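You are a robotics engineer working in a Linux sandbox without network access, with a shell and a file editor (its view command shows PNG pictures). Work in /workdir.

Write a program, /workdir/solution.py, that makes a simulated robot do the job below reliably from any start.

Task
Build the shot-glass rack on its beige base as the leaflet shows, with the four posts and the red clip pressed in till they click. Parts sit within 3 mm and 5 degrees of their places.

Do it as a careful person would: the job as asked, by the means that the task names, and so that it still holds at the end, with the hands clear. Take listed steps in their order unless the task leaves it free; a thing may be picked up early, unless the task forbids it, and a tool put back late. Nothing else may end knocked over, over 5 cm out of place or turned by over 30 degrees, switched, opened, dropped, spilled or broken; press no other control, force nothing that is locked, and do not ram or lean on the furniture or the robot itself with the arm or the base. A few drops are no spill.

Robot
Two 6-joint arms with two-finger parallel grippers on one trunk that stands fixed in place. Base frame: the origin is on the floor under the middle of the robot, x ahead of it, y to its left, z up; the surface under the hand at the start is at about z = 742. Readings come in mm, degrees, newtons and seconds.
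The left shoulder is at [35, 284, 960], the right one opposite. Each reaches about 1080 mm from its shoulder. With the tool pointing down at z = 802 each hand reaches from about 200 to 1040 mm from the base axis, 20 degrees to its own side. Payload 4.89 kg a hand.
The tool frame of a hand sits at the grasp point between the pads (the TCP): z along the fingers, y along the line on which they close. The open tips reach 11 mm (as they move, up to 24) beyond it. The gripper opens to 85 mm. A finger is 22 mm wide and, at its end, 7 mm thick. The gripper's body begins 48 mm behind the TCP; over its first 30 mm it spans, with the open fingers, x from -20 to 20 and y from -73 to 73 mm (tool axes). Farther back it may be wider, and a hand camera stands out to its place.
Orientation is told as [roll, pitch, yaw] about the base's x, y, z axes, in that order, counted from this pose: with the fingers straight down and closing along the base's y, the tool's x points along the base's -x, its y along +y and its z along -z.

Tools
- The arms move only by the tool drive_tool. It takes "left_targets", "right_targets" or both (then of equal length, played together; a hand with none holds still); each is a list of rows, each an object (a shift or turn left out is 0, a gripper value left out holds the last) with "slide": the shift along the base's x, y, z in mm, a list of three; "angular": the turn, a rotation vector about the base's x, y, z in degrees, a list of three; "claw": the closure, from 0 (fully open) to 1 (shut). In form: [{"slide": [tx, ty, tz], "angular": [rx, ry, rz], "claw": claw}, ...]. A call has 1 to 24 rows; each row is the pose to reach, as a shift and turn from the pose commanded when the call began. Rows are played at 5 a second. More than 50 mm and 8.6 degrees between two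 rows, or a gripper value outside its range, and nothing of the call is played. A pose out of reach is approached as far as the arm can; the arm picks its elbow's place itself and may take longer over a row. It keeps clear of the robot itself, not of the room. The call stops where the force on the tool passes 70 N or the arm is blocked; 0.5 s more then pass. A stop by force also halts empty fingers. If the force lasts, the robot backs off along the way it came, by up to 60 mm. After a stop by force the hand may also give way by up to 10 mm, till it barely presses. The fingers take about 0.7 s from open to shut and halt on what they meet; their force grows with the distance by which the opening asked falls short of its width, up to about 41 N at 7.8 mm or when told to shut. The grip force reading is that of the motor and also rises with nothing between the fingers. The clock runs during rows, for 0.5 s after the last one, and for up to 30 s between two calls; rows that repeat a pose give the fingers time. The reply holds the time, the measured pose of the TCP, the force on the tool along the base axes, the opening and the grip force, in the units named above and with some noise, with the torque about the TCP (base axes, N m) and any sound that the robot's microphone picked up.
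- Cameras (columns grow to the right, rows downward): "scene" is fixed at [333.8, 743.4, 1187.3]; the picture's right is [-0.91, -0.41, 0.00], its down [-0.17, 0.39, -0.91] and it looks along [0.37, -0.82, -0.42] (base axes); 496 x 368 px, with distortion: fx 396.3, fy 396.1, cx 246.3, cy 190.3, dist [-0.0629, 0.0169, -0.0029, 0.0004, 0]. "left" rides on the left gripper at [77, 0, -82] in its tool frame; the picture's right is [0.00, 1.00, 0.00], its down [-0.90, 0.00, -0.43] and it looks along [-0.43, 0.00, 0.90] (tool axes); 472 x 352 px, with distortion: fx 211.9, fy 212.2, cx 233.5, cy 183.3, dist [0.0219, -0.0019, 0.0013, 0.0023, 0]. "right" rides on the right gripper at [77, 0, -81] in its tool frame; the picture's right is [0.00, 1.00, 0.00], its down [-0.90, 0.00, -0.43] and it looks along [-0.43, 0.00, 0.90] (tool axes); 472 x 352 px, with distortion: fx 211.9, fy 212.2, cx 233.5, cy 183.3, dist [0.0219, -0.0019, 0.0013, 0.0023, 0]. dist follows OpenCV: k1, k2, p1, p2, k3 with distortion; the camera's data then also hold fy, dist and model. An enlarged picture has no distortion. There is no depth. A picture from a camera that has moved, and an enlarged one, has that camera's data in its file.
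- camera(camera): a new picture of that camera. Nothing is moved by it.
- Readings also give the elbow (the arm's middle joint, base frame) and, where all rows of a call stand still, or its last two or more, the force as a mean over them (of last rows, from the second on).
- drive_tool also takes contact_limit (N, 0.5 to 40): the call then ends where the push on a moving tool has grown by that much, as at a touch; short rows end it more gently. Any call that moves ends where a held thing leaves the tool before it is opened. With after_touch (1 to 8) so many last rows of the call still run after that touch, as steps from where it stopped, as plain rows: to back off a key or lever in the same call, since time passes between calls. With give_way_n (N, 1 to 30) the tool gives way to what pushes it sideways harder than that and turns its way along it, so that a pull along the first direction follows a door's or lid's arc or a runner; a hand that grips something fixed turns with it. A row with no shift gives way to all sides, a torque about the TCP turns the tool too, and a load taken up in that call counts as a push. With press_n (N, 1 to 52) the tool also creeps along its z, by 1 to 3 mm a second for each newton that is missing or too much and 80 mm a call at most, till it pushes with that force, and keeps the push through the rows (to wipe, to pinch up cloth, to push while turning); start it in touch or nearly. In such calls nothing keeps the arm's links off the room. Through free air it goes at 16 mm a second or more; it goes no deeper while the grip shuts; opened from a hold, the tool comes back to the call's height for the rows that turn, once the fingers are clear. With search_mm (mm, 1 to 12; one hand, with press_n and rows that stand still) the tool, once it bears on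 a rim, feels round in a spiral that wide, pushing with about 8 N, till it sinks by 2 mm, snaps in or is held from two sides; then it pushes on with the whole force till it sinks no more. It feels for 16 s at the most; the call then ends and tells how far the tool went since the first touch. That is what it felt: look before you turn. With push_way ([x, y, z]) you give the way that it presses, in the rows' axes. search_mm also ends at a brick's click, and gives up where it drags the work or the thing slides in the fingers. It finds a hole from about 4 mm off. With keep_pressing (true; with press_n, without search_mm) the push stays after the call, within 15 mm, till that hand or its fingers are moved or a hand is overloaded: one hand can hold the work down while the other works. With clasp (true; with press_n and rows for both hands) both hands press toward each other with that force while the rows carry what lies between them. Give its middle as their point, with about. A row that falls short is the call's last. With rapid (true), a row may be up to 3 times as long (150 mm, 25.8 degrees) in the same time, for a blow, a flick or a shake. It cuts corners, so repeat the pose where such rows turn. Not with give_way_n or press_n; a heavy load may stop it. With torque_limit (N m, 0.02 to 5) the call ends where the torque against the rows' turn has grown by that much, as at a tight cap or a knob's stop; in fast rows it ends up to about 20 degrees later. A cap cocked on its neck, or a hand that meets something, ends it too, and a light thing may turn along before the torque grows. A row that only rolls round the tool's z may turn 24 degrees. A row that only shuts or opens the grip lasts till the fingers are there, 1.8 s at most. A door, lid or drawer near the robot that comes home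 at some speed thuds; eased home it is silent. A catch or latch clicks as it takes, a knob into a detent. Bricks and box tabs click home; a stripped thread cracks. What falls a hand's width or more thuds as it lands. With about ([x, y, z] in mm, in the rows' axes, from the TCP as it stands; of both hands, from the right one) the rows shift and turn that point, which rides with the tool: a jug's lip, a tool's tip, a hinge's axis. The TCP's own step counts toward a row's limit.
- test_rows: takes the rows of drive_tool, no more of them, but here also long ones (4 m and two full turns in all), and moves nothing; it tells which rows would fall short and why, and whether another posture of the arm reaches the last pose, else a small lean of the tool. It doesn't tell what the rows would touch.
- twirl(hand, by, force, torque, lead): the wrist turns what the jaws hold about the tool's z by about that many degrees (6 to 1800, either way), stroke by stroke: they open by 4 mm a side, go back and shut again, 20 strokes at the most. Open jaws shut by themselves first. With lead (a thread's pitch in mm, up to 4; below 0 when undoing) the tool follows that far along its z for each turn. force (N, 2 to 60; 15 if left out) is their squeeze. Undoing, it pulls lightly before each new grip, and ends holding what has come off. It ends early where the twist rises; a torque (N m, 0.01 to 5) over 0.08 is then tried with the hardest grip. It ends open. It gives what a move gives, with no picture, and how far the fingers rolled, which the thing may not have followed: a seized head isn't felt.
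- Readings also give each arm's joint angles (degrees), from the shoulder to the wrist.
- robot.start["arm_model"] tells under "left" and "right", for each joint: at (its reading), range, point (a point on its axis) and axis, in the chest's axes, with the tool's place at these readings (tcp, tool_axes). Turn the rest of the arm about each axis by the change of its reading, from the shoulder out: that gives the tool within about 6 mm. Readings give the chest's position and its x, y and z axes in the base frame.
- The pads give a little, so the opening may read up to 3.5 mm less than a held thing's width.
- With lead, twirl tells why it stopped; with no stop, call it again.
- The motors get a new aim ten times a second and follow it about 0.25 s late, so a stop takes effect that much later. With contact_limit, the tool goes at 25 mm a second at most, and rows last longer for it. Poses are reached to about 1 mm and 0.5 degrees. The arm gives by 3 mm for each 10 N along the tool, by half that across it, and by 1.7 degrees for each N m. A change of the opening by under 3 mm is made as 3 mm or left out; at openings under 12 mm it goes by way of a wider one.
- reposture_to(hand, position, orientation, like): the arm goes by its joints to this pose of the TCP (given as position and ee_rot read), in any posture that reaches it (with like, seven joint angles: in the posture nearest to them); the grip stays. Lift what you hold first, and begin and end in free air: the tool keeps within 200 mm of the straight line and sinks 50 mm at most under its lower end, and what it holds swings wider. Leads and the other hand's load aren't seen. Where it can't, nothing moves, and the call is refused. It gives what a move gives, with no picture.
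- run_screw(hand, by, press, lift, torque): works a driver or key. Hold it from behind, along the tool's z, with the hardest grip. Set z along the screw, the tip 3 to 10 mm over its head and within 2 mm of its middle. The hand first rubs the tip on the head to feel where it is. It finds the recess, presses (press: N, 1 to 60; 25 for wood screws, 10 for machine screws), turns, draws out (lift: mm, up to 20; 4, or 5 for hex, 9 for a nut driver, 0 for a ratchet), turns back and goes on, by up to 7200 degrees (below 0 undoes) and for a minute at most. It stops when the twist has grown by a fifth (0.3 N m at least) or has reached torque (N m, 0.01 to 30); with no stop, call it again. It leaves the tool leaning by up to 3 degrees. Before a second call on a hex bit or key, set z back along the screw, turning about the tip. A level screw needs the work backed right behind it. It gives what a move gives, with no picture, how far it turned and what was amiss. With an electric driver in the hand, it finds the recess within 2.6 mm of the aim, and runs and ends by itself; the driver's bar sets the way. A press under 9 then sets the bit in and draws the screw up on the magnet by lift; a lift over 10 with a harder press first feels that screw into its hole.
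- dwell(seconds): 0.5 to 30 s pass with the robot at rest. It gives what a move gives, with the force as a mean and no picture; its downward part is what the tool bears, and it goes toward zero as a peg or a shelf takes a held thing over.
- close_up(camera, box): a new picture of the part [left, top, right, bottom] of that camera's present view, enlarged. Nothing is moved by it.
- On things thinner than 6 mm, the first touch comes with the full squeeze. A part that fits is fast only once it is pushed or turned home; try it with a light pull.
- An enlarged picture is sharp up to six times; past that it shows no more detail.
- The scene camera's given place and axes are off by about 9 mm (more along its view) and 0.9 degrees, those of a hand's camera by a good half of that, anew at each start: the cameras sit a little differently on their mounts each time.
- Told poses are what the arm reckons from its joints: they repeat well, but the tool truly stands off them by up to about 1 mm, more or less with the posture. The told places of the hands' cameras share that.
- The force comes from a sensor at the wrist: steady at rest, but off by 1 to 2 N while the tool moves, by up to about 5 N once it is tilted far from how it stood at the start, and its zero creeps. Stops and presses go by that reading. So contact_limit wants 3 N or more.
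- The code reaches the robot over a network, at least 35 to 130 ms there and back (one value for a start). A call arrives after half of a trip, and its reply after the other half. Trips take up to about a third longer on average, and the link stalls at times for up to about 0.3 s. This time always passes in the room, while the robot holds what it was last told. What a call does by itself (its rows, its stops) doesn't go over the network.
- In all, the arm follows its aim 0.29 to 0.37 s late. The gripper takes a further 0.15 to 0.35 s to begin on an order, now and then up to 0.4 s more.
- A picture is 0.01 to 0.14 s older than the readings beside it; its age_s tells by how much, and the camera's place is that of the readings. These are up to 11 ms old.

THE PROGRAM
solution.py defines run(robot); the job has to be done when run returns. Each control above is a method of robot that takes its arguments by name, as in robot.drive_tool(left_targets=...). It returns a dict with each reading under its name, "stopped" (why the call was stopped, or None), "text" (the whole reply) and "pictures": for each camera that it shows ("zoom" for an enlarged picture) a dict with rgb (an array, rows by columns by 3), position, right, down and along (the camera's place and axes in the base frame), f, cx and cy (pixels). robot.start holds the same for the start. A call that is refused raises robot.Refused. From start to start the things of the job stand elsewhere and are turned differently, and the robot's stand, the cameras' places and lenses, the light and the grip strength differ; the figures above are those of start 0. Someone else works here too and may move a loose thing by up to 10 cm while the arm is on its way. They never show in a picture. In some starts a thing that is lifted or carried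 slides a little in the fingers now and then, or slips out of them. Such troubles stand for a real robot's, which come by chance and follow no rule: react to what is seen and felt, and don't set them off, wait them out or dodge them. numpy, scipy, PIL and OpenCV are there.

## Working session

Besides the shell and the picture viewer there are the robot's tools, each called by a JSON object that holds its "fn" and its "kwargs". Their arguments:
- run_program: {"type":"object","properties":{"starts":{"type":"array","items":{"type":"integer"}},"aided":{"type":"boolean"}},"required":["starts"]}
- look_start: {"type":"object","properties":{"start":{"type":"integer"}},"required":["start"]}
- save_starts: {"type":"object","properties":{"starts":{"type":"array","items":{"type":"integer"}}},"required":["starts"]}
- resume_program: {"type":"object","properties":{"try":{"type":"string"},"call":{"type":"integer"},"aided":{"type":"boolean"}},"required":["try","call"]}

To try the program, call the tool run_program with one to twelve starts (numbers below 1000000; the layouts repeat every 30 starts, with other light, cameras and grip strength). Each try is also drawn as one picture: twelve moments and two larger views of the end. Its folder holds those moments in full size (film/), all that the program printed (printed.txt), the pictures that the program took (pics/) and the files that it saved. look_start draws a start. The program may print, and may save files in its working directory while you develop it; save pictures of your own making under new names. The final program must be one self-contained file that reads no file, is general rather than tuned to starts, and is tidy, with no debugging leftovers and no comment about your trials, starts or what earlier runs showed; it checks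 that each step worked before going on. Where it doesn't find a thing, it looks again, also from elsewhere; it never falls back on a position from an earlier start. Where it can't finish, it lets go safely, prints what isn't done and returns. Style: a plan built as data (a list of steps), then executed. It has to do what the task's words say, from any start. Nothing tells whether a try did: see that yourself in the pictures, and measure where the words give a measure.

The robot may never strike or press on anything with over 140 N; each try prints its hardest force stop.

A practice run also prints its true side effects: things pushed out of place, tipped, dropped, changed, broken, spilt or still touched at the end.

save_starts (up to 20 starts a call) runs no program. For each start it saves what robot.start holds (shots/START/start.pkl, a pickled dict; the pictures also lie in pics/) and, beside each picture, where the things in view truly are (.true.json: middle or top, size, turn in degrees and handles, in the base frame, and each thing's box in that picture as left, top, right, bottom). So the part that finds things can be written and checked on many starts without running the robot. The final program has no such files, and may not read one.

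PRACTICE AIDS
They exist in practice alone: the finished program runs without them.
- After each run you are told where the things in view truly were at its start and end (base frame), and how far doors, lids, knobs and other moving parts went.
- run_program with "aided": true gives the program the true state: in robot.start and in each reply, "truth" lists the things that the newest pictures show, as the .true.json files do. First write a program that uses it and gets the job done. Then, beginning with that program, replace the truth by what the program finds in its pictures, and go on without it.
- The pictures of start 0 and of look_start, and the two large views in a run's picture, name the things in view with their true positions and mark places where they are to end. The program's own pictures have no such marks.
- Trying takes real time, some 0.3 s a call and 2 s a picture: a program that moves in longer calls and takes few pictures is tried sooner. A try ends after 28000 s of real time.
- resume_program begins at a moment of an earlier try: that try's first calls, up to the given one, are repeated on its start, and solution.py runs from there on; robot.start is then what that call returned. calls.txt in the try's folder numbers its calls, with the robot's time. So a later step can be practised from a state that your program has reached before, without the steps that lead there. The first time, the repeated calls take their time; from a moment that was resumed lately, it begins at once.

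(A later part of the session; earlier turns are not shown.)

```bash
cd /workdir && cat src/c_vision.py
```

```text
# ---------------------------------------------------------------- vision

# Chroma is log(red / green), log(blue / green), against the camera's own grey.
CHROMA = {"beige": (0.08, -0.16), "blue": (-0.6, 0.65), "green": (-0.65, -0.45),
          "red": (1.2, 0.0), "pale blue": (-0.25, 0.28), "grey": (0, 0)}
# The mix of red, green and blue in which a lit face of each colour stands out.
STANDS_OUT = {"beige": (1.1, 0, -1), "blue": (-0.7, -0.3, 1.05), "green": (-0.5, 1.05, -0.5),
              "red": (1, -0.5, -0.5), "pale blue": (-1, 0, 1), "grey": (1, 1, 1)}

# How far a fit may move a thing: shift (mm) and turn (degrees) along and about x, y, z.
FREE = np.array([4, 4, 6, 1, 1, 1.5])
ON_TABLE = np.array([5, 5, 0.05, 0.02, 0.02, 8])
IN_JAWS = np.array([5, 1, 5, 0.7, 4, 0.7])
TUMBLED = np.array([6, 6, 6, 10, 10, 10])
NEARLY = np.array([2.5, 2.5, 2.5, 0.3, 0.3, 0.4])
BARELY = np.array([1.5, 1.5, 0.05, 0.2, 0.2, 0.3])
SLIDES = sorted([*itertools.product(range(-16, 17, 8), [0], (0, 7, 14), [0], range(-30, 31, 5), [0]),
                 *((0, 0, 0, roll, 0, 0) for roll in (-10, -5, 5, 10))], key=norm)
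SHIFTS = sorted(itertools.product(range(-24, 25, 8), (0, -7, 7), [0], [0], [0], [0]), key=norm)
SLIDES_UP = [(0, 0, -z, 0, pitch, 0) for z, pitch in [(0, 0), (8, 0), (8, 4), (8, -4), (18, 9), (18, -9)]]
SCATTER = np.vstack([np.zeros(6), np.random.default_rng(0).triangular(-1.3, 0, 1.3, (2500, 6))])


class Thing:
    """Something of a known kind at a pose, and how well the pictures bore that out.

    Its riders are the things that are fixed to it, with poses in its own frame.
    """

    def __init__(self, kind, T, quality=1, riders=()):
        self.kind, self.pose, self.quality, self.riders = kind, T, quality, riders
        self.shape = KINDS[kind].shape

    @property
    def middle(self):
        return apply(self.pose, self.shape.middle)

    @property
    def ends(self):
        half = (self.shape.high - self.shape.middle) * np.eye(3)[self.shape.axis]
        return apply(self.pose, [self.shape.middle - half, self.shape.middle + half])

    @property
    def bottom(self):
        return apply(self.pose, self.shape.skin)[:, 2].min()

    @property
    def certainty(self):
        """The quality, allowing for how few of their edges the thin dividers show."""
        return self.quality / (0.7 if self.kind.endswith("divider") else 1)

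    @property
    def lookalikes(self):
        """The poses that are easily taken for this one: pins swapped, or notches on the other side."""
        spans = {"post": [64], "divider": [50]}.get(self.kind.split()[-1], [])
        return [Thing(self.kind, self.pose @ pose((0, 0, span), (180, 0, 0))) for span in spans]

    @property
    def pieces(self):
        return [self] + [rider.moved(self.pose) for rider in self.riders]

    def corners(self, margin=0):
        limits = zip(self.shape.low - margin, self.shape.high + margin)
        return apply(self.pose, list(itertools.product(*limits)))

    def clearance(self, other):
        return self.shape.clearance(self.pose, other.shape, other.pose)

    def hides(self, points, eye, grow):
        back = inv(self.pose)
        return self.shape.hides(apply(back, points), apply(back, eye), grow)

    def overlaps(self, other):
        """Whether the two can't both be there, or are one thing that was seen twice."""
        if self.kind == other.kind and self.distances(other, other.shape.skin).max() < 18:
            return True
        return any(a.distances(b, b.shape.spots).min() < 0.5 for a, b in ((self, other), (other, self)))

    def distances(self, other, points):
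        """From this thing to some points of the other one."""
        return self.shape.distance(apply(inv(self.pose) @ other.pose, points))

    def moved(self, T):
        return Thing(self.kind, T @ self.pose, self.quality, self.riders)

    def rated(self, quality):
        return Thing(self.kind, self.pose, quality, self.riders)


def likeness(rgb, colour):
    """From 0 to 1, how well these white-balanced pixels match the colour."""
    logs = np.log(np.maximum(rgb, 0) + 4)
    chroma = logs[..., ::2] - logs[..., 1:2]
    wanted = np.array(CHROMA[colour], np.float32)
    if colour == "grey":
        return np.exp(-(chroma ** 2).sum(-1) / 0.16 ** 2)
    strength = chroma @ wanted / (wanted @ wanted)
    aside = norm(chroma - strength[..., None] * wanted, axis=-1)
    allowed = 0.08 + 0.4 * norm(chroma, axis=-1)
    return np.clip(strength * 2 - 0.3, 0, 1) * np.exp(-(aside / allowed) ** 2)


def told_pose(picture):
    axes = np.c_[picture["right"], picture["down"], picture["along"]]
    T = pose(picture["position"])
    T[:3, :3] = Rotation.from_matrix(axes).as_matrix()
    return T


def white_of(picture):
    pixels = picture["rgb"].reshape(-1, 3).astype(np.float32)
    pixels = pixels[(pixels.min(1) > 40) & (pixels.max(1) < 245)]
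    return np.median(pixels / pixels[:, 1:2], axis=0)


class View:
    """A hand camera's picture, free of distortion, with the camera's place."""

    def __init__(self, picture, arm, other):
        self.arm = arm
        self.told = told_pose(picture)
        self.shift = np.eye(4)
        self.tool = self.told @ inv(arm.mount)
        self.hands = [(gripper_shape(round(arm.gap), whole=False), self.tool),
                      (gripper_shape(round(other.gap)), other.tool)]
        self.f = picture["f"]
        self.K = np.array([[self.f, 0, picture["cx"]], [0, picture.get("fy", self.f), picture["cy"]],
                           [0, 0, 1]])
        image = picture["rgb"].astype(np.float32) / arm.white
        self.size = image.shape[1::-1]
        if "dist" in picture:
            maps = cv2.initUndistortRectifyMap(self.K, np.array(picture["dist"], float), None,
                                               self.K, self.size, cv2.CV_32FC1)
            image = cv2.remap(image, *maps, cv2.INTER_CUBIC, borderMode=cv2.BORDER_REPLICATE)
        self.image = cv2.GaussianBlur(image, (0, 0), 0.7)
        slope = norm(np.diff(self.image[::3], axis=1), axis=2)
        self.grain = max(0.5, float(np.percentile(slope, 35)))

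    @property
    def camera(self):
        return self.shift @ self.told @ self.arm.mount_error

    @property
    def eye(self):
        return self.camera[:3, 3]

    def project(self, points):
        """Pixels and depths of these points."""
        local = apply(inv(self.camera), points)
        return (local @ self.K.T)[:, :2] / np.maximum(local[:, 2:], 1e-3), local[:, 2]

    def sees(self, points, others=()):
        """Which points are in the picture, and not behind the hands or the other things."""
        pixels, depth = self.project(points)
        seen = (depth > 20) & (pixels > 3).all(1) & (pixels < np.array(self.size) - 4).all(1)
        for shape, T in self.hands + [(t.shape, t.pose) for t in others]:
            back = inv(T)
            seen[seen] = ~shape.hides(apply(back, points[seen]), apply(back, self.eye), 0.5)
        return seen

    def sample(self, pixels):
        if not pixels.size:
            return np.zeros((*pixels.shape[:2], 3), np.float32)
        pixels = pixels.astype(np.float32)
        return cv2.remap(self.image, pixels[..., 0], pixels[..., 1], cv2.INTER_CUBIC,
                         borderMode=cv2.BORDER_REPLICATE)

    def colour_match(self, thing, others):
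        """How well each of the thing's spots has its colour; NaN for those out of sight."""
        spots = apply(thing.pose, thing.shape.spots)
        match = likeness(self.sample(self.project(spots)[0][None])[0], thing.shape.colour)
        return np.where(self.sees(spots, [*others, *thing.pieces[1:]]), match, np.nan)

    def visible_marks(self, thing, others):
        """Rows of point, tangent and the change of colour that is expected across the edge."""
        pieces, rows = thing.pieces, []
        for piece in pieces:
            eye = apply(inv(piece.pose), self.eye)
            marks = piece.shape.marks_from(eye)
            sight = unit(eye - marks[:, :3])
            facing = (marks[:, 6:9] * sight).sum(1) > 0.3 * norm(marks[:, 6:9], axis=1) - 1e-6
            facing &= np.abs((marks[:, 3:6] * sight).sum(1)) < 0.93
            marks = marks[facing]
            marks = carried(piece.pose, marks[~piece.shape.hides(marks[:, :3], eye)])
            marks = marks[self.sees(marks[:, :3], [*others, *(p for p in pieces if p is not piece)])]
            rows.append(np.c_[marks[:, :6], marks[:, 9:] * STANDS_OUT[piece.shape.colour]])
        return np.vstack(rows)

    def profiles(self, points, tangents, steps):
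        """The colours across an edge at each point, and the way across it in the room."""
        pixels, depth = self.project(points)
        along = unit(self.project(points + 0.1 * tangents)[0] - pixels)
        across = along[:, ::-1] * (1, -1)
        local = apply(inv(self.camera), points)
        way = np.c_[across, -(across * local[:, :2]).sum(1) / depth] @ self.camera[:3, :3].T
        strip = pixels[:, None] + steps[:, None] * across[:, None]
        return sum(self.sample(strip + k * along[:, None]) for k in (-1.2, 0, 1.2)) / 3, way

    def free(self):
        """1 where the picture shows the room, 0 where it shows a hand."""
        columns, rows = np.meshgrid(*(np.arange(2, n, 4) for n in self.size))
        rays = np.c_[columns.ravel(), rows.ravel(), np.ones(rows.size)] @ inv(self.K).T
        free = self.sees(apply(self.camera, 200 * rays)).reshape(rows.shape)
        return cv2.resize(cv2.erode(free.astype(np.float32), None), self.size)


class Edges:
    """The edges that the views show within reach mm of each visible mark of a thing."""

    def __init__(self, views, thing, others, reach):
        shown = [view.visible_marks(thing, others) for view in views]
        marks = np.vstack(shown)
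        self.count = len(marks)
        self.points, tangents, expected = np.split(marks, 3, axis=1)
        self.lengthwise = np.abs(tangents @ thing.pose[:3, thing.shape.axis]) > 0.99
        if not self.enough:
            return
        owner = np.repeat(np.arange(len(views)), [len(m) for m in shown])
        self.by_view = [owner == k for k in range(len(views))]
        parts = list(zip(views, self.by_view))
        self.pixel = np.concatenate([view.project(self.points[own])[1] / view.f for view, own in parts])
        half = np.ceil(max(3, reach / np.percentile(self.pixel, 25))) + 1
        steps = np.arange(-half, half + 0.1, 0.5)
        profiles = [view.profiles(self.points[own], tangents[own], steps) for view, own in parts]
        profile, self.way = map(np.concatenate, zip(*profiles))

        change = profile[:, 2:] - profile[:, :-2]
        slope = norm(change, axis=2)
        before, slope, after = slope[:, :-2], slope[:, 1:-1], slope[:, 2:]
        rising = (change[:, 1:-1] * expected[:, None]).sum(2)
        grain = np.array([view.grain for view in views])[owner, None]
        peak = slope * ((slope >= before) & (slope > after) & (rising >= 0) & (slope > 1.5 * grain + 1))
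        self.strength = np.sqrt(peak / np.maximum(peak.max(1, keepdims=True), 1e-6))
        between = 0.25 * (before - after) / np.minimum(before - 2 * slope + after, -1e-6)
        self.offsets = (steps[2:-2] + np.clip(between, -0.5, 0.5)) * self.pixel[:, None]

    @property
    def enough(self):
        return self.count >= 10 and (~self.lengthwise).sum() >= 4

    def jacobian(self, frame):
        """How far each mark moves toward its edge as the thing shifts and turns in the frame."""
        way = self.way @ frame[:3, :3]
        return np.c_[way, np.radians(np.cross(apply(inv(frame), self.points), way))]

    def support(self, shifts):
        """How well the edges bear out each column of shifts of the marks."""
        spread = int(2 * (0.7 / np.median(self.pixel) + 0.6))
        near = np.pad(self.strength.astype(np.float32), ((0, 0), (spread + 1,) * 2))
        near = cv2.blur(cv2.dilate(near, np.ones((1, 2 * spread + 1))), (spread | 1, 1))
        index = np.round(2 * shifts / self.pixel[:, None]).astype(int) + near.shape[1] // 2
        found = np.take_along_axis(near, np.clip(index, 0, near.shape[1] - 1), 1)
        return sum(found[group].mean(0) for group in self.groups())

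    def nearest(self, window):
        """For each mark, the offset and strength of the best edge within the window."""
        window = np.maximum(window, 0.3 + 0.5 * self.pixel[:, None])
        strength = self.strength * (np.abs(self.offsets) < window)
        best = np.arange(self.count), (strength * np.exp(-(self.offsets / window) ** 2)).argmax(1)
        return self.offsets[best], strength[best]

    def groups(self):
        """The marks along the shape's axis and those across it, as far as there are enough."""
        return [group for group in (self.lengthwise, ~self.lengthwise) if group.sum() > 3]


def fit(thing, views, freedom=ON_TABLE, others=(), axes=np.eye(3)):
    """Moves a thing, within its freedom about these axes, until its edges meet the views'.

    The quality is the share of marks that found their edge (along the shape's axis, across it
    or in one view, whichever is least), lowered where a loose thing's colour is wrong.
    """
    frame = pose(thing.middle)
    frame[:3, :3] = axes
    reach = freedom[:3].max()
    edges = Edges(views, thing, others, 1.5 * reach)
    if not edges.enough:
        return thing.rated(0)
    jacobian = edges.jacobian(frame)
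    trials = SCATTER * np.minimum(freedom, reach / np.maximum(np.abs(jacobian).max(0), 1e-3))
    v = trials[edges.support(jacobian @ trials.T).argmax()].copy()
    for window in (2, 1.3, 0.9, 0.7, None):
        moved = thing.moved(frame @ from_vector(v) @ inv(frame))
        edges = Edges(views, moved, others, 2.5)
        if not edges.enough:
            return thing.rated(0)
        offset, strength = edges.nearest(window or 0)
        if window is None:
            break
        jacobian, noise = edges.jacobian(frame @ pose(v[:3])), 0.15 + 0.3 * edges.pixel
        step = np.zeros(6)
        for scale in (1, 0.5, 0.25):
            miss = (offset - jacobian @ step) / np.maximum(noise, window * scale)
            weight = 0.2 * strength / noise ** 2 / (1 + miss ** 2) ** 2
            normal = jacobian.T @ (jacobian * weight[:, None]) + np.diag(freedom ** -2.0)
            step = np.linalg.solve(normal, jacobian.T @ (weight * offset) - v / freedom ** 2)
        v += step
    groups = edges.groups() + [group for group in edges.by_view if group.sum() > 15]
    quality = min(strength[group].sum() / (group.sum() + 2) for group in groups)
    if thing.kind == "base":
        return moved.rated(quality)
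    match = np.array([view.colour_match(moved, others) for view in views])
    match = np.sort(np.nanmean(match[:, ~np.isnan(match).all(0)], axis=0))
    worst = match[:1 + (len(match) > 5)]
    return moved.rated(quality * min(1, 0.1 + 2.5 * worst.mean()) if len(worst) else quality)


def best_of(things):
    return max(things, key=lambda thing: thing.quality, default=None)


def search(thing, views, freedom, others, axes, starts, enough=0.6):
    """The best fit from these shifts and turns of the thing, tried until one is good enough."""
    frame = pose(thing.middle)
    frame[:3, :3] = axes
    best = thing.rated(0)
    for start in starts:
        found = thing.moved(frame @ from_vector(start) @ inv(frame))
        for _ in range(3):
            before, found = found, fit(found, views, freedom, others, axes)
            best = best_of([best, found])
            if found.quality < 0.25 or norm(found.corners() - before.corners(), axis=1).max() < 3:
                break
        if best.quality > enough:
            break
    return best


def template(thing):
    """The marks (points and angles, in two groups) and the spots that show from above."""
    marks = np.vstack([carried(piece.pose, piece.shape.marks_from(apply(inv(piece.pose), (0, 0, 1e4))))
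                       for piece in thing.pieces])
    points, tangents, normals = np.split(marks[:, :9], 3, axis=1)
    eyes = [(x, y, 1e4) for x in (-2e3, 2e3) for y in (-2e3, 2e3)]
    shown = sum(~np.any([piece.hides(points, eye, -0.5) for piece in thing.pieces], axis=0)
                for eye in eyes) >= 3
    shown &= (np.abs(tangents[:, 2]) < 0.9) & (normals[:, 2] >= 0.28 * norm(normals, axis=1))
    angles = np.degrees(np.arctan2(tangents[:, 1], tangents[:, 0]))
    lengthwise = np.abs(tangents @ thing.pose[:3, thing.shape.axis]) > 0.99
    groups = []
    for group in (shown & lengthwise, shown & ~lengthwise):
        keep = np.random.default_rng(0).permutation(np.flatnonzero(group))[:70]
        groups += [(points[keep], angles[keep])] * bool(len(keep))
    spots = apply(thing.pose, thing.shape.spots)
    for rider in thing.pieces[1:]:
        spots = spots[~rider.hides(spots, (0, 0, 1e4), 0)]
    return groups, spots


class TopView:
    """The views merged into maps of the table from above, one for each height."""

    CELL = 2.0
    BORDER = 120

    def __init__(self, views, table, low, high):
        self.views, self.table = views, table
        self.cells = np.ceil((np.array(high) - low) / self.CELL).astype(int)
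        self.origin = np.array(low, float)
        self.layers, self.maps = {}, {}

    def layer(self, height):
        """Edge directions (as doubled angles) and colours in the plane at this height."""
        if height not in self.layers:
            size = tuple(self.cells + 2 * self.BORDER)
            corner = self.origin - self.BORDER * self.CELL
            plane = np.array([[self.CELL, 0, corner[0]], [0, self.CELL, corner[1]],
                              [0, 0, self.table + height], [0, 0, 1]])
            x, y = (corner[k] + self.CELL * np.arange(size[k], dtype=np.float32) for k in (0, 1))
            total, weights = 0, 1e-6
            for view in self.views:
                drop = view.eye[2] - self.table - height
                shrink = min(1, 1.3 * drop / view.f / self.CELL)
                source = np.dstack([view.image, view.free])
                if shrink < 0.9:
                    source = cv2.GaussianBlur(source, (0, 0), 0.5 / shrink)
                warp = view.K @ inv(view.camera)[:3] @ plane
                flat = cv2.warpPerspective(source, warp, size,
                                           flags=cv2.INTER_LINEAR | cv2.WARP_INVERSE_MAP)
                rgb = np.ascontiguousarray(flat[..., :3])
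                gx, gy = (cv2.Sobel(rgb, -1, k, 1 - k, scale=1 / 8) for k in (1, 0))
                xx, yy, xy = (cv2.transform(g, np.ones((1, 3))) for g in (gx * gx, gy * gy, gx * gy))
                energy = xx + yy + np.float32((1.5 * view.grain + 3) ** 2)
                slant = ((x - view.eye[0]) ** 2 + (y[:, None] - view.eye[1]) ** 2) / drop ** 2
                weight = (cv2.erode(flat[..., 3], None) * (slant < 1.7) / (1 + slant) ** 3 / shrink
                          * (drop > 50)).astype(np.float32)
                total = total + weight[..., None] * np.dstack([(yy - xx) / energy, -2 * xy / energy, rgb])
                weights = weights + weight
            self.layers[height] = (total / weights[..., None]).astype(np.float16)
        return self.layers[height]

    def response(self, height, wanted):
        """In percent, where an edge runs at the wanted angle or where the wanted colour shows."""
        key = (round(height / 4) * 4, wanted)
        if key not in self.maps:
            layer = self.layer(key[0]).astype(np.float32)
            if wanted in CHROMA:
                found = likeness(layer[..., 2:], wanted)
            else:
                angle = np.radians(2 * wanted)
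                found = layer[..., :2] @ np.float32([np.cos(angle), np.sin(angle)])
                found = (found + cv2.dilate(found, cv2.getStructuringElement(cv2.MORPH_CROSS, (3, 3)))) / 2
            self.maps[key] = np.round(100 * found).astype(np.int8)
        return self.maps[key]

    def average(self, points, wanted):
        total = np.zeros(self.cells[::-1], np.int16)
        for point, what in zip(points, wanted):
            column, row = np.round(point[:2] / self.CELL).astype(int) + self.BORDER
            total += self.response(point[2], what)[row:row + len(total), column:column + total.shape[1]]
        return np.maximum(total, 0).astype(np.float32) / (100 * len(points))

    def guesses(self, resting, yaws, count, taken=()):
        """A thing that rests at the origin, at the places where it matches best outside taken."""
        groups, spots = template(resting)
        best, best_yaw = np.zeros((2, *self.cells[::-1]), np.float32)
        for yaw in yaws:
            turned = turn(yaw=yaw)
            score = self.average(apply(turned, spots), itertools.repeat(resting.shape.colour))
            for points, angles in groups:
                wanted = np.round((angles + yaw) / 15) % 12 * 15
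                score *= np.sqrt(self.average(apply(turned, points), wanted))
            best_yaw[score > best] = yaw
            best = np.maximum(best, score)
        self.maps.clear()
        for thing in taken:
            for bounds in thing.shape.bounds:
                corners = apply(thing.pose, list(itertools.product(*bounds.T)))[:, :2]
                outline = np.round((corners - self.origin) / self.CELL).astype(np.int32)
                cv2.fillConvexPoly(best, cv2.convexHull(outline), 0)
        found = []
        while len(found) < count and best.max() > 0.1:
            row, column = np.unravel_index(best.argmax(), best.shape)
            x, y = self.origin + self.CELL * np.array([column, row])
            guess = resting.moved(pose((x, y, self.table), (0, 0, best_yaw[row, column])))
            found.append(guess.rated(best.max()))
            cv2.circle(best, (int(column), int(row)), 6, 0, -1)
        return found

    def confirm(self, thing, others=(), freedom=ON_TABLE):
        """Fits a thing in the views that show it most sharply; two of them have to agree."""
        def sharpness(view):
            return min(1, view.f / norm(view.eye - thing.middle))

        def merit(view):
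            return view.sees(thing.corners()).mean() ** 2 * view.f / norm(view.eye - thing.middle) ** 2

        views = sorted(self.views, key=merit)[-3:]
        others = [t for t in others if t.kind != thing.kind and thing.clearance(t) < 30]
        fits = [fit(thing, [view], freedom, others) for view in views]
        shares = [t.quality * (view.sees(t.corners()).mean() * sharpness(view)) ** 0.3
                  for t, view in zip(fits, views)]
        return fits[np.argmax(shares)].rated(np.mean(sorted(shares)[-2:]))

    def find(self, kind, known):
        """Where things of this kind may rest on the table, beside the known things."""
        small = KINDS[kind].shape.radius < 50
        taken = [thing for thing in known if small or thing.kind in ("base", *FIXTURES)]
        found = []
        for rest in KINDS[kind].rests:
            for guess in self.guesses(Thing(kind, rest.pose), rest.yaws, KINDS[kind].places, taken):
                seen = self.confirm(guess, known)
                found.append(seen.rated(float(guess.quality > 0.55)) if kind in FIXTURES else seen)
                if np.ptp(rest.yaws) > 180:
                    turned = guess.pose @ inv(rest.pose) @ turn(yaw=180) @ rest.pose
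                    found.append(self.confirm(Thing(kind, turned), known))
        return found

    def find_fallen(self, kind, others, tilts=(False, True)):
        """The best fit for a part that may lie any way up among the other things, or None."""
        def is_new(thing):
            rests = thing.bottom < self.table + 6 or any(
                thing.clearance(other) < 6 for other in others if other.kind not in FIXTURES)
            return rests and not any(map(thing.overlaps, others))

        found = []
        for tilted in tilts:
            guesses = [guess for rest in fallen_rests(kind, tilted)
                       for guess in self.guesses(Thing(kind, rest.pose), rest.yaws, 3)]
            for guess in sorted(filter(is_new, guesses), key=lambda guess: -guess.quality)[:20]:
                seen = search(guess, self.views, TUMBLED, others, guess.pose[:3, :3], [np.zeros(6)])
                found += [self.confirm(thing, others, BARELY) for thing in [seen, *seen.lookalikes]]
            best = best_of(filter(is_new, found))
            if best and best.quality > 0.7:
                break
        return best and best.moved(pose((0, 0, max(0, self.table - best.bottom))))

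    def find_near(self, thing, span, step, count=3):
        """The best guesses for a thing on the table that has turned by no more than span."""
        yaw = np.degrees(np.arctan2(thing.pose[1, 0], thing.pose[0, 0]))
        return self.guesses(thing.moved(inv(thing.pose)), yaw + np.arange(-span, span + 1, step), count)


def sight_base(view, base):
    """Where the base seems to be in the view of a camera whose mounting is not known yet."""
    middle, best = base.pose[:2, 3], base.rated(0)
    for height in base.pose[2, 3] + np.array([0, 7, -7, 14, -14, 21, -21]):
        guesses = TopView([view], height, middle - 36, middle + 36).find_near(base, 4.5, 1.5, 1)
        best = best_of([best] + [fit(guess, [view], FREE) for guess in guesses])
        if best.quality > 0.85:
            break
    return best


def calibrate(arms, views, base):
    """Sets the cameras' mounting errors so that all views put the base at one place."""
    sightings = [(view, sight_base(view, base)) for view in views]
    sightings = [(view, inv(view.camera) @ t.pose) for view, t in sightings if t.quality > 0.6]
    if any(sum(view.arm is arm for view, _ in sightings) < 2 for arm in arms):
        raise Trouble("the base does not show clearly enough to calibrate the cameras")
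    points = np.array([(x, y, 42) for x, y in CORNERS])

    def unpack(x, arm):
        own = x[1:].reshape(2, 9)[arms.index(arm)]
        return own[:6], base.pose @ pose((own[6], own[7], x[0]), (0, 0, own[8]))

    def misses(x):
        found = [x[:1] / 2] + [unpack(x, arm)[0] / np.repeat([6, 0.6], 3) for arm in arms]
        for view, sighting in sightings:
            error, T = unpack(x, view.arm)
            seen = view.told @ from_vector(error) @ sighting
            found.append(2 * (apply(seen, points) - apply(T, points)).ravel())
        return np.concatenate(found)

    x = least_squares(misses, np.zeros(19)).x
    if np.abs(misses(x)[13:]).max() > 5:
        raise Trouble("the views of the base do not agree")
    for arm in arms:
        error, T = unpack(x, arm)
        arm.mount_error = from_vector(error)
    ends = [Thing("base", T @ turn(yaw=end)) for end in (0, 180)]
    return max(ends, key=lambda base: sum(fit(base, [view]).quality for view in views))
```

```bash
cd /workdir && cat src/d_arms.py src/e_grasps.py
```

```text
# ---------------------------------------------------------------- arms

FLIP = turn(pitch=180)
UPPER_ARM, FOREARM, WRIST_ASIDE, WRIST_LINK, WRIST_BACK = 425, 392, 134, 100, 242
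STRETCH_RANGE, ROLL_LIMIT = (250, 806), 168


def tool_pose(xyz, pitch=0, yaw=0):
    return pose(xyz, (0, pitch, yaw)) @ FLIP


class Arm:
    """One arm's readings, geometry, camera and load."""

    def __init__(self, name, start):
        self.name = name
        self.side = 1 if name == "left" else -1
        self.shoulder = np.add(start["chest position"], (60, 420 * self.side, 0))
        self.home = tool_pose((380, 450 * self.side, 1100))
        self.read(start)
        picture = start["pictures"][name]
        self.mount = inv(self.tool) @ told_pose(picture)
        self.mount_error = np.eye(4)
        self.white = white_of(picture)
        self.frame = np.array(picture["rgb"].shape[1::-1])
        self.focal, self.centre = picture["f"], (picture["cx"], picture["cy"])
        self.load = self.grasp = None

    def read(self, reply):
        self.tool = pose(reply[f"{self.name}_position"], reply[f"{self.name}_ee_rot"]) @ FLIP
        self.gap = reply[f"{self.name}_finger_gap"]

    @property
    def held(self):
        """The load, with its pose in the room."""
        return self.load.moved(self.tool)

    def solids(self, T):
        """The shapes and poses of the hand and its load, were the tool at T."""
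        load = [(self.load.shape, T @ self.load.pose)] if self.load else []
        return [(gripper_shape(round(self.gap)), T)] + load

    def wrist(self, position, pointing):
        """The wrist's three joints, from the tool inward, and the level axis of the innermost."""
        outer = position - WRIST_BACK * pointing
        x, y, _ = outer - self.shoulder
        heading = np.arctan2(y, x) + self.side * np.arcsin(min(1, WRIST_ASIDE / np.hypot(x, y)))
        across = np.array([-np.sin(heading), np.cos(heading), 0])
        middle = outer - WRIST_LINK * unit(np.cross(pointing, across))
        return outer, middle, middle + self.side * WRIST_ASIDE * across, self.side * across

    def unrolled(self, position, pointing):
        """The tool's pose with its last joint at 0."""
        outer, middle, *_ = self.wrist(position, pointing)
        T, x = pose(position), unit(middle - outer)
        T[:3, :3] = np.c_[x, np.cross(pointing, x), pointing]
        return T

    def posture(self, T):
        """The arm's stretch and the roll of its last joint at this tool pose."""
        inner = self.wrist(T[:3, 3], T[:3, 2])[2]
        x, y, _ = T[:3, 0] @ self.unrolled(T[:3, 3], T[:3, 2])[:3, :3]
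        return norm(inner - self.shoulder), np.degrees(np.arctan2(y, x))

    def balls(self, T):
        """Centres and radii of balls that make up the arm and the hand, were the tool at T."""
        outer, middle, inner, outward = self.wrist(T[:3, 3], T[:3, 2])
        stretch, way = norm(inner - self.shoulder), unit(inner - self.shoulder)
        along = min(UPPER_ARM, (stretch ** 2 + UPPER_ARM ** 2 - FOREARM ** 2) / (2 * stretch))
        up = self.side * np.cross(way, outward)
        elbow = self.shoulder + along * way + np.sqrt(UPPER_ARM ** 2 - along ** 2) * up
        joints = [apply(T, (0, 0, -100)), outer, middle, inner, elbow,
                  elbow - 138 * outward, self.shoulder - 138 * outward]
        links = [np.c_[np.linspace(a, b + 20 * unit(b - a), 12), np.full(12, radius)]
                 for a, b, radius in zip(joints, joints[1:], (42, 42, 42, 45, 60, 58))]
        skin = apply(T, gripper_shape(round(self.gap)).skin[::6])
        return np.vstack([*links, np.c_[skin, np.zeros(len(skin))]])

    def distance(self, T, other, other_T):
        """The gap between this arm and the other, with their tools at these poses."""
        a, b = self.balls(T), other.balls(other_T)
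        return (cdist(a[:, :3], b[:, :3]) - a[:, 3:] - b[:, 3]).min()

    def reaches(self, T):
        stretch, roll = self.posture(T)
        return STRETCH_RANGE[0] < stretch < STRETCH_RANGE[1] and abs(roll) < ROLL_LIMIT

    def within_reach(self, T):
        """The pose, drawn toward the shoulder as far as is needed to reach it."""
        while self.posture(T)[0] > STRETCH_RANGE[1]:
            T = pose(8 * unit((self.shoulder - T[:3, 3]) * (1, 1, 0))) @ T
        return T

    def path(self, start, goal, count):
        """Poses along a straight move, turning the way round that the last joint allows."""
        rolls = self.posture(start)[1], self.posture(goal)[1]
        poses = []
        for t in np.arange(1, count + 1) / count:
            T = start + t * (goal - start)
            poses.append(self.unrolled(T[:3, 3], unit(T[:3, 2])) @ turn(yaw=np.interp(t, (0, 1), rolls)))
        return poses

    def rows_needed(self, start, goal, stride):
        poses = [start, *self.path(start, goal, 6)]
        steps = np.array([difference(b, a) for a, b in zip(poses, poses[1:])])
        rows = max(norm(steps[:, :3], axis=1).max() / stride, norm(steps[:, 3:], axis=1).max() / 8)
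        return max(1, int(np.ceil(6 * rows)))


class Hands:
    """Moves the two arms and takes their pictures."""

    def __init__(self, robot):
        self.robot = robot
        self.lost = None
        self.clicked = False
        self.arms = [Arm(name, robot.start) for name in ("left", "right")]

    def other(self, arm):
        return self.arms[arm is self.arms[0]]

    def play(self, paths, claw=None, **options):
        for arm, path in paths.items():
            steps = [difference(T, arm.tool).tolist() for T in path]
            grip = {} if claw is None else {"claw": claw}
            options[f"{arm.name}_targets"] = [{"slide": s[:3], "angular": s[3:], **grip} for s in steps]
        reply = self.robot.drive_tool(**options)
        self.clicked |= bool(re.search("heard:.*(snap|click)", reply["text"]))
        for arm in self.arms:
            arm.read(reply)
        for arm in self.arms:
            if arm.load and arm.gap < max(1, arm.grasp.width - 5):
                self.lost, arm.load = arm.held, None
                raise Trouble(f"the {self.lost.kind} slipped out of the jaws")
        return reply

    def move(self, goals, **options):
        """Moves the given arms straight to their goals, through free air, and checks that they arrive."""
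        for _ in range(2):
            self.head_for(goals, **options)
            if all(np.abs(difference(goal, arm.tool)).max() < 5 for arm, goal in goals.items()):
                return
        raise Trouble("a hand fell short of its goal")

    def head_for(self, goals, **options):
        count = max(arm.rows_needed(arm.tool, goal, 48) for arm, goal in goals.items())
        paths = {arm: arm.path(arm.tool, goal, count) + [goal] for arm, goal in goals.items()}
        left, right = self.arms
        both = [[arm.tool, *paths.get(arm, [arm.tool] * count)] for arm in self.arms]
        gaps = [left.distance(a, right, b) for a, b in zip(*both)]
        if min(gaps) < min(10, gaps[0] - 2):
            raise Trouble("the arms would meet")
        for part in np.array_split(np.arange(count + 1), 1 + count // 20):
            reply = self.play({arm: [path[k] for k in part] for arm, path in paths.items()}, **options)
            if reply["stopped"]:
                raise Trouble(reply["stopped"])

    def feel(self, arm, goal, limit=5, stride=4):
        """Moves slowly toward the goal until a touch; gives the distance that is left."""
        count = min(23, arm.rows_needed(arm.tool, goal, stride))
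        self.play({arm: arm.path(arm.tool, goal, count) + [goal]}, contact_limit=limit)
        return norm(difference(goal, arm.tool)[:3])

    def press(self, arm, force, sway=0, rows=12):
        """Pushes down, circling with this radius."""
        angles = np.linspace(0, 3 * np.pi, rows - 2)
        path = [pose((sway * np.cos(a), sway * np.sin(a), 0)) @ arm.tool for a in angles]
        self.play({arm: path + [arm.tool] * 2}, press_n=force, push_way=[0, 0, -1])

    def set_jaws(self, arm, gap):
        self.play({arm: [arm.tool] * 2}, claw=float(np.clip(1 - gap / 85, 0, 1)))

    def view(self, arm):
        return View(self.robot.camera(camera=arm.name)["pictures"][arm.name], arm, self.other(arm))

    def close_view(self, arm, points):
        """A picture of these points, as large as it can be."""
        local = apply(inv(arm.tool @ arm.mount @ arm.mount_error), points)
        pixels = arm.focal * local[:, :2] / np.maximum(local[:, 2:], 10) + arm.centre
        low, high = (np.clip(p, 0, arm.frame) for p in (pixels.min(0), pixels.max(0)))
        size = arm.frame * max(1 / 6, *((high - low) / arm.frame))
        if size[0] > 0.9 * arm.frame[0]:
            return self.view(arm)
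        corner = np.clip((low + high - size) / 2, 0, arm.frame - size)
        reply = self.robot.close_up(camera=arm.name, box=[*corner.tolist(), *(corner + size).tolist()])
        return View(reply["pictures"]["zoom"], arm, self.other(arm))


# ---------------------------------------------------------------- grasps

X, Y, Z = np.eye(3)
LOOK_BACK = 70
LOWEST_WRIST = 850
MEETING_POINT = (470, 0, 960)
PASSING_COST = 4
NUDGING_COST = 2


class Grasp:
    """A way to hold a part: the tool's pose in the part's frame.

    The pads close on the centre and their tips reach depth beyond it. Tilt leans the hand
    toward its camera.
    """

    def __init__(self, centre, pointing, camera_side, width, depth, tilt, cost, entries):
        self.frame = pose(centre)
        self.frame[:3, :3] = np.c_[camera_side, np.cross(pointing, camera_side), pointing]
        self.hand = turn(pitch=-tilt) @ pose((0, 0, depth - fingertip(width)))
        self.pose = self.frame @ self.hand
        self.width, self.opening, self.cost = width, width + entries[0].play, cost
        self.entries = entries
        self.approaches = np.array([self.frame @ turn(roll=e.lean) @ pose((0, e.shift, 0)) @ self.hand
                                    for e in entries])


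# How the open hand comes in: with this much play, shifted toward one finger and leaning about
# the part. The part centres and squares up as the jaws close.
Entry = namedtuple("Entry", "cost play shift lean")


def grasps(centre, pointing, camera_sides, width, depths, tilts, shift=0, lean=0, play=12, cost=0):
    """All combinations; the first depth is the best."""
    entries = sorted(Entry((play - gap) / 6 + abs(aside) / 4 + abs(angle) / 12, gap, aside, angle)
                     for gap in (play, 7) for angle in {0, -lean, lean}
                     for aside in {0, *(np.array([-1, -0.5, 0.5, 1]) * shift * (gap == play))})
    return [Grasp(centre, pointing, side, width, depth, tilt, cost + (depths[0] - depth) / 3, entries)
            for side, depth, tilt in itertools.product(camera_sides, depths, tilts)]


def rail_grasps(offset):
    return [*grasps((offset, 0, 9), -Z, [X], 22, (7, 4.5, 2), (0, 12, 24), 4, 10, 11),
            *grasps((offset + 40, 0, 9), -Z, [X], 22, (7, 3), (0, 12), 4, 0, 11, cost=3),
            *grasps((offset - 65, 0, 9), -Z, [X], 22, (7, 3), (0, 12), 4, 0, 11, cost=3),
            *grasps((-45, 0, 8), -Y, [X, -X], 16, (7, 2), (0,), 4, 10),
            *grasps((0, 0, 7), Z, [X], 22, (7, 2), (0,), 4, 10, cost=2)]


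DIVIDER_GRASPS = [*grasps((22, 0, 41), -Z, [X], 4, (9, 2, -1), (0, 12, 24), 4, play=16),
                  *grasps((-32, 0, 25), -Y, [X, -X], 50, (6, 3.5, 2.5), (0,), 4, cost=1)]
WIDE_TILTS = (0, -12, 12, -24, 24)
# For each part, the grasp that seats it comes first; the others take it as it may lie.
GRASPS = {
    "long divider": DIVIDER_GRASPS,
    "short divider": DIVIDER_GRASPS,
    "long rail": rail_grasps(30),
    "short rail": rail_grasps(10),
    "clip": [*grasps((0, 0, 31), -Z, [X], 6, (7, 4), (0, 15, 30), 3, play=10),
             *grasps((0, 0, 7), -Y, [Z, -Z], 35, (8, 5), (0, -18, 18, -36, 36), 4, 10),
             *grasps((0, 0, 4), -X, [-Z], 20, (0,), (0,), 4, 10, cost=2)],
    "post": [*grasps((0, 0, 42), -Z, [X], 20, (10,), (0, 15, 30, 45), 4),
             *grasps((0, 0, 19), -X, [Z, -Z], 20, (8.5, 6, 4), WIDE_TILTS, 5.5, 10),
             *grasps((0, 0, -1), -X, [Z, -Z], 11, (7, 4), (0,), 4, 10, cost=4),
             *grasps((0, 0, 66), -X, [Z, -Z], 8, (7, 4), (0,), 4, 10, cost=4),
             *grasps((0, 0, 63), -Z, [X], 8, (6,), (0,), cost=8),
             *grasps((0, 0, 5), Z, [X], 11, (5,), (0,), cost=8)],
}

# One hand's hold on a part at a place. The part's pose is turned as suits the grasp, and the
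# tool's pose is given in the part's frame.
Hold = namedtuple("Hold", "cost arm grasp part tool opening")
# The part goes from the giver's to the taker's grasp at these two tool poses.
Passing = namedtuple("Passing", "cost giver taker giving taking offered taken")
Lookout = namedtuple("Lookout", "cost tool")
Route = namedtuple("Route", "cost thing pick passings place lookout")
# The shut fingertips start at this tool pose: on top of a part to roll or drag it, or else behind it.
Nudge = namedtuple("Nudge", "cost thing arm tool stroke on_top")


def cheapest(options):
    return min(filter(None, options), key=lambda option: option.cost, default=None)


def symmetries(kind):
    return [turn(yaw=yaw) for yaw in range(0, 360, 30 if kind == "post" else 180)]


def backed(tool, distance):
    return tool @ pose((0, 0, -distance))


def holds(arms, thing, picking):
    """The holds in which the hand points down well enough, cheapest first."""
    found = []
    for symmetry, grasp in itertools.product(symmetries(thing.kind), GRASPS[thing.kind]):
        part = thing.pose @ symmetry
        slants = np.degrees(np.arccos(np.clip(-grasp.approaches[:, :3, 2] @ part[2, :3], -1, 1)))
        for k in np.flatnonzero(slants < 58 if picking else slants[:1] < 47):
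            entry = grasp.entries[k]
            cost = (slants[k] / 20) ** 2 + entry.cost + grasp.cost * picking
            found += [Hold(cost, arm, grasp, part, grasp.approaches[k], grasp.width + entry.play)
                      for arm in arms]
    return sorted(found, key=lambda hold: hold.cost)


def strain(arm, tool):
    """The cost of the arm's posture, with room to lift the hand."""
    if not (arm.reaches(tool) and arm.reaches(raised(tool, LOOK_BACK))):
        return np.inf
    if arm.wrist(tool[:3, 3], tool[:3, 2])[1][2] < LOWEST_WRIST:
        return np.inf
    stretch, roll = arm.posture(tool)
    return stretch / 800 + max(0, stretch - 770) / 30 + abs(roll) / 250


def tightness(hold, obstacles, table):
    """The cost of the hand's nearness to other things, as it comes in and as it grips."""
    tool, hand = hold.part @ hold.tool, gripper_shape(hold.opening)
    if apply(tool, hand.skin)[:, 2].min() < table + 0.8:
        return np.inf
    stages = [(hand, backed(tool, 25)), (hand, tool), (gripper_shape(hold.grasp.width), tool)]
    room = min(shape.clearance(T, t.shape, t.pose, 8) for shape, T in stages for t in obstacles)
    return max(0, 5 - room) ** 2 / 5


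def lookout(watcher, arm, tool, seat, obstacles):
    """Where the other hand best sees across this hand's jaws, as they seat a part; or None."""
    options = []
    for angle, tilt in itertools.product(range(-45, 136, 15), (35, 50)):
        T = tool_pose(seat.middle + (0, 0, 20), -tilt, -angle * watcher.side) @ pose((50, 0, -233))
        cost = abs(T[:3, 1] @ tool[:3, 1]) + ((angle - 45) / 110) ** 2 + (tilt - 35) / 50
        if watcher.reaches(T):
            options.append(Lookout(cost, T))
    for option in sorted(options, key=lambda option: option.cost):
        gaps = itertools.chain(
            (watcher.distance(option.tool, arm, raised(tool, height)) for height in (0, 70)),
            (watcher.distance(T, arm, raised(tool, 50)) for T in watcher.path(watcher.home, option.tool, 8)),
            (gripper_shape(85).clearance(option.tool, t.shape, t.pose) for t in obstacles))
        if all(gap > 28 for gap in gaps):
            return option
    return None


@functools.cache
def passing(kind, giver, taker, giving, taking):
    """The cheapest way to pass a part on between these grasps, or None."""
    options = []
    for symmetry in symmetries(kind):
        offered, taken = giving.pose, symmetry @ taking.pose
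        alike = abs(offered[:3, 1] @ taken[:3, 1])
        if 0.1 < alike < 0.99 or abs(offered[:3, 2] @ taken[:3, 2]) > 0.7:
            continue
        up = -unit(offered[:3, 2] + taken[:3, 2])
        left = unit(taken[:3, 2] - offered[:3, 2]) * giver.side
        part = pose(MEETING_POINT)
        part[:3, :3] = [np.cross(left, up), left, up]
        offered, taken = part @ offered, part @ taken
        if giver.reaches(offered) and taker.reaches(taken):
            room = gripper_shape(giving.width).clearance(offered, gripper_shape(taking.opening), taken)
            cost = PASSING_COST + 3 * alike + max(0, 2 - room) ** 2 + abs(taker.posture(taken)[1]) / 250
            if room > 0.5:
                options.append(Passing(cost, giver, taker, giving, taking, offered, taken))
    return cheapest(options)


def shifting(thing):
    """The ways to shift a part that lies flat: the fingertips' start and stroke, its shift, if on top."""
    skin = apply(thing.pose, thing.shape.skin)
    axis = thing.pose[:3, thing.shape.axis]
    if abs(axis[2]) > 0.2:
        return
    for angle, share in itertools.product((0, 90, 180, 270), (0.35, 0.6, 1)):
        way = apply(turn(yaw=angle), unit(axis * (1, 1, 0)))
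        if thing.kind == "post" and angle % 180:
            shift = 14 * share * way
            yield thing.middle + 10 * Z - shift / 2, 2 * shift, shift, True
        elif np.ptp(skin[:, 2]) < 12:
            yield thing.middle + 2 * Z, 50 * share * way, 50 * share * way, True
        else:
            behind = thing.middle + way * (((skin - thing.middle) @ way).min() - 14)
            start = np.r_[behind[:2], skin[:, 2].min() + 1.5]
            yield start, (50 * share + 3) * way, 50 * share * way, False


class Planner:
    """Finds the ways to take a part to one seat, with one hand or by passing it on."""

    def __init__(self, arms, seat, base, loose, table, failed_grips):
        self.arms, self.kind, self.table, self.failed_grips = arms, seat.kind, table, failed_grips
        self.obstacles = base.pieces + loose
        self.places, self.known = {}, {}
        for hold in holds(arms, seat, picking=False):
            tool = hold.part @ hold.tool
            blindness = max(0, norm((apply(tool, (77, 0, 0)) - base.middle)[:2]) - 110) / 25
            cost = hold.cost + blindness + strain(hold.arm, tool)
            best = self.places.get((hold.arm, hold.grasp))
            if cost < (best.cost if best else 30):
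                cost += tightness(hold, self.obstacles, table)
                view = lookout(arms[hold.arm is arms[0]], hold.arm, tool, seat, loose)
                if view:
                    route = Route(cost + 2 * view.cost, None, None, [], hold, view.tool)
                    self.places[hold.arm, hold.grasp] = cheapest([route, best])

    def onward(self, arm, grasp, passings_left=2):
        """The best route for a part that this arm holds with this grasp, or None."""
        key = arm, grasp, passings_left
            best = self.places.get((arm, grasp))
            taker = self.arms[arm is self.arms[0]]
            for taking in GRASPS[self.kind] if passings_left else []:
                rest = taking.cost == 0 and self.onward(taker, taking, passings_left - 1)
                if rest and not (best and best.cost < rest.cost + PASSING_COST):
                    step = passing(self.kind, arm, taker, grasp, taking)
                    best = cheapest([best, step and rest._replace(
                        cost=rest.cost + step.cost, passings=[step, *rest.passings])])
            self.known[key] = best

    def distrust(self, tool):
        """The cost of gripping where that has failed, and the more so in the same way."""
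        return sum(2.5 + 2.5 * (np.abs((tool * failed)[:3, 1:3].sum(0)).min() > 0.99)
                   for failed in self.failed_grips if norm((tool - failed)[:3, 3]) < 10)

    def route(self, thing, motion=np.eye(4)):
        """The best route for a thing from where it rests, or from where a motion leaves it; or None."""
        obstacles = [t for t in self.obstacles if t is not thing]
        least = min((place.cost for place in self.places.values()), default=np.inf)
        best = Route(60, thing, None, [], None, None)
        for pick in holds(self.arms, thing.moved(motion), picking=True):
            limit = best.cost - least - PASSING_COST * ((pick.arm, pick.grasp) not in self.places)
            cost, tool = pick.cost, pick.part @ pick.tool
            if cost < limit:
                cost += strain(pick.arm, tool) + self.distrust(tool)
            if cost < limit:
                cost += tightness(pick, obstacles, self.table)
            rest = cost < limit and self.onward(pick.arm, pick.grasp)
            if rest:
                best = cheapest([best, rest._replace(cost=cost + rest.cost, thing=thing, pick=pick)])
        return best if best.pick else None

    def nudges(self, thing):
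        """The ways to move a part to where it is easier to grip; their costs include the route from there."""
        obstacles = [t for t in self.obstacles if t is not thing]
        for start, stroke, shift, on_top in shifting(thing):
            heading = np.degrees(np.arctan2(stroke[1], stroke[0]))
            gaps = [min(map(thing.moved(pose(t * shift)).clearance, obstacles)) for t in np.linspace(0, 1, 5)]
            taller = [t for t in obstacles if t.corners()[:, 2].max() > start[2]]
            options = []
            for arm, twist in itertools.product(self.arms, range(0, 360, 180 if on_top else 90)):
                tool = backed(tool_pose(start, 0, heading + twist), fingertip(0))
                tools = [pose(t * stroke) @ tool for t in (0, 0.5, 1)]
                room = min(gripper_shape(0).clearance(T, t.shape, t.pose) for T in tools for t in taller)
                cost = max(strain(arm, T) for T in tools) + 4 / max(room - 1, 1e-3) - gaps[-1] / 30
                options.append(Nudge(NUDGING_COST + cost + (not on_top), thing, arm, tool, stroke, on_top))
            nudge = cheapest(options)
            clear = min(gaps) > min(gaps[0], 2) - 0.7
            route = nudge.cost < 10 and clear and self.route(thing, pose(shift))
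            if route:
                yield nudge._replace(cost=nudge.cost + route.cost)
```

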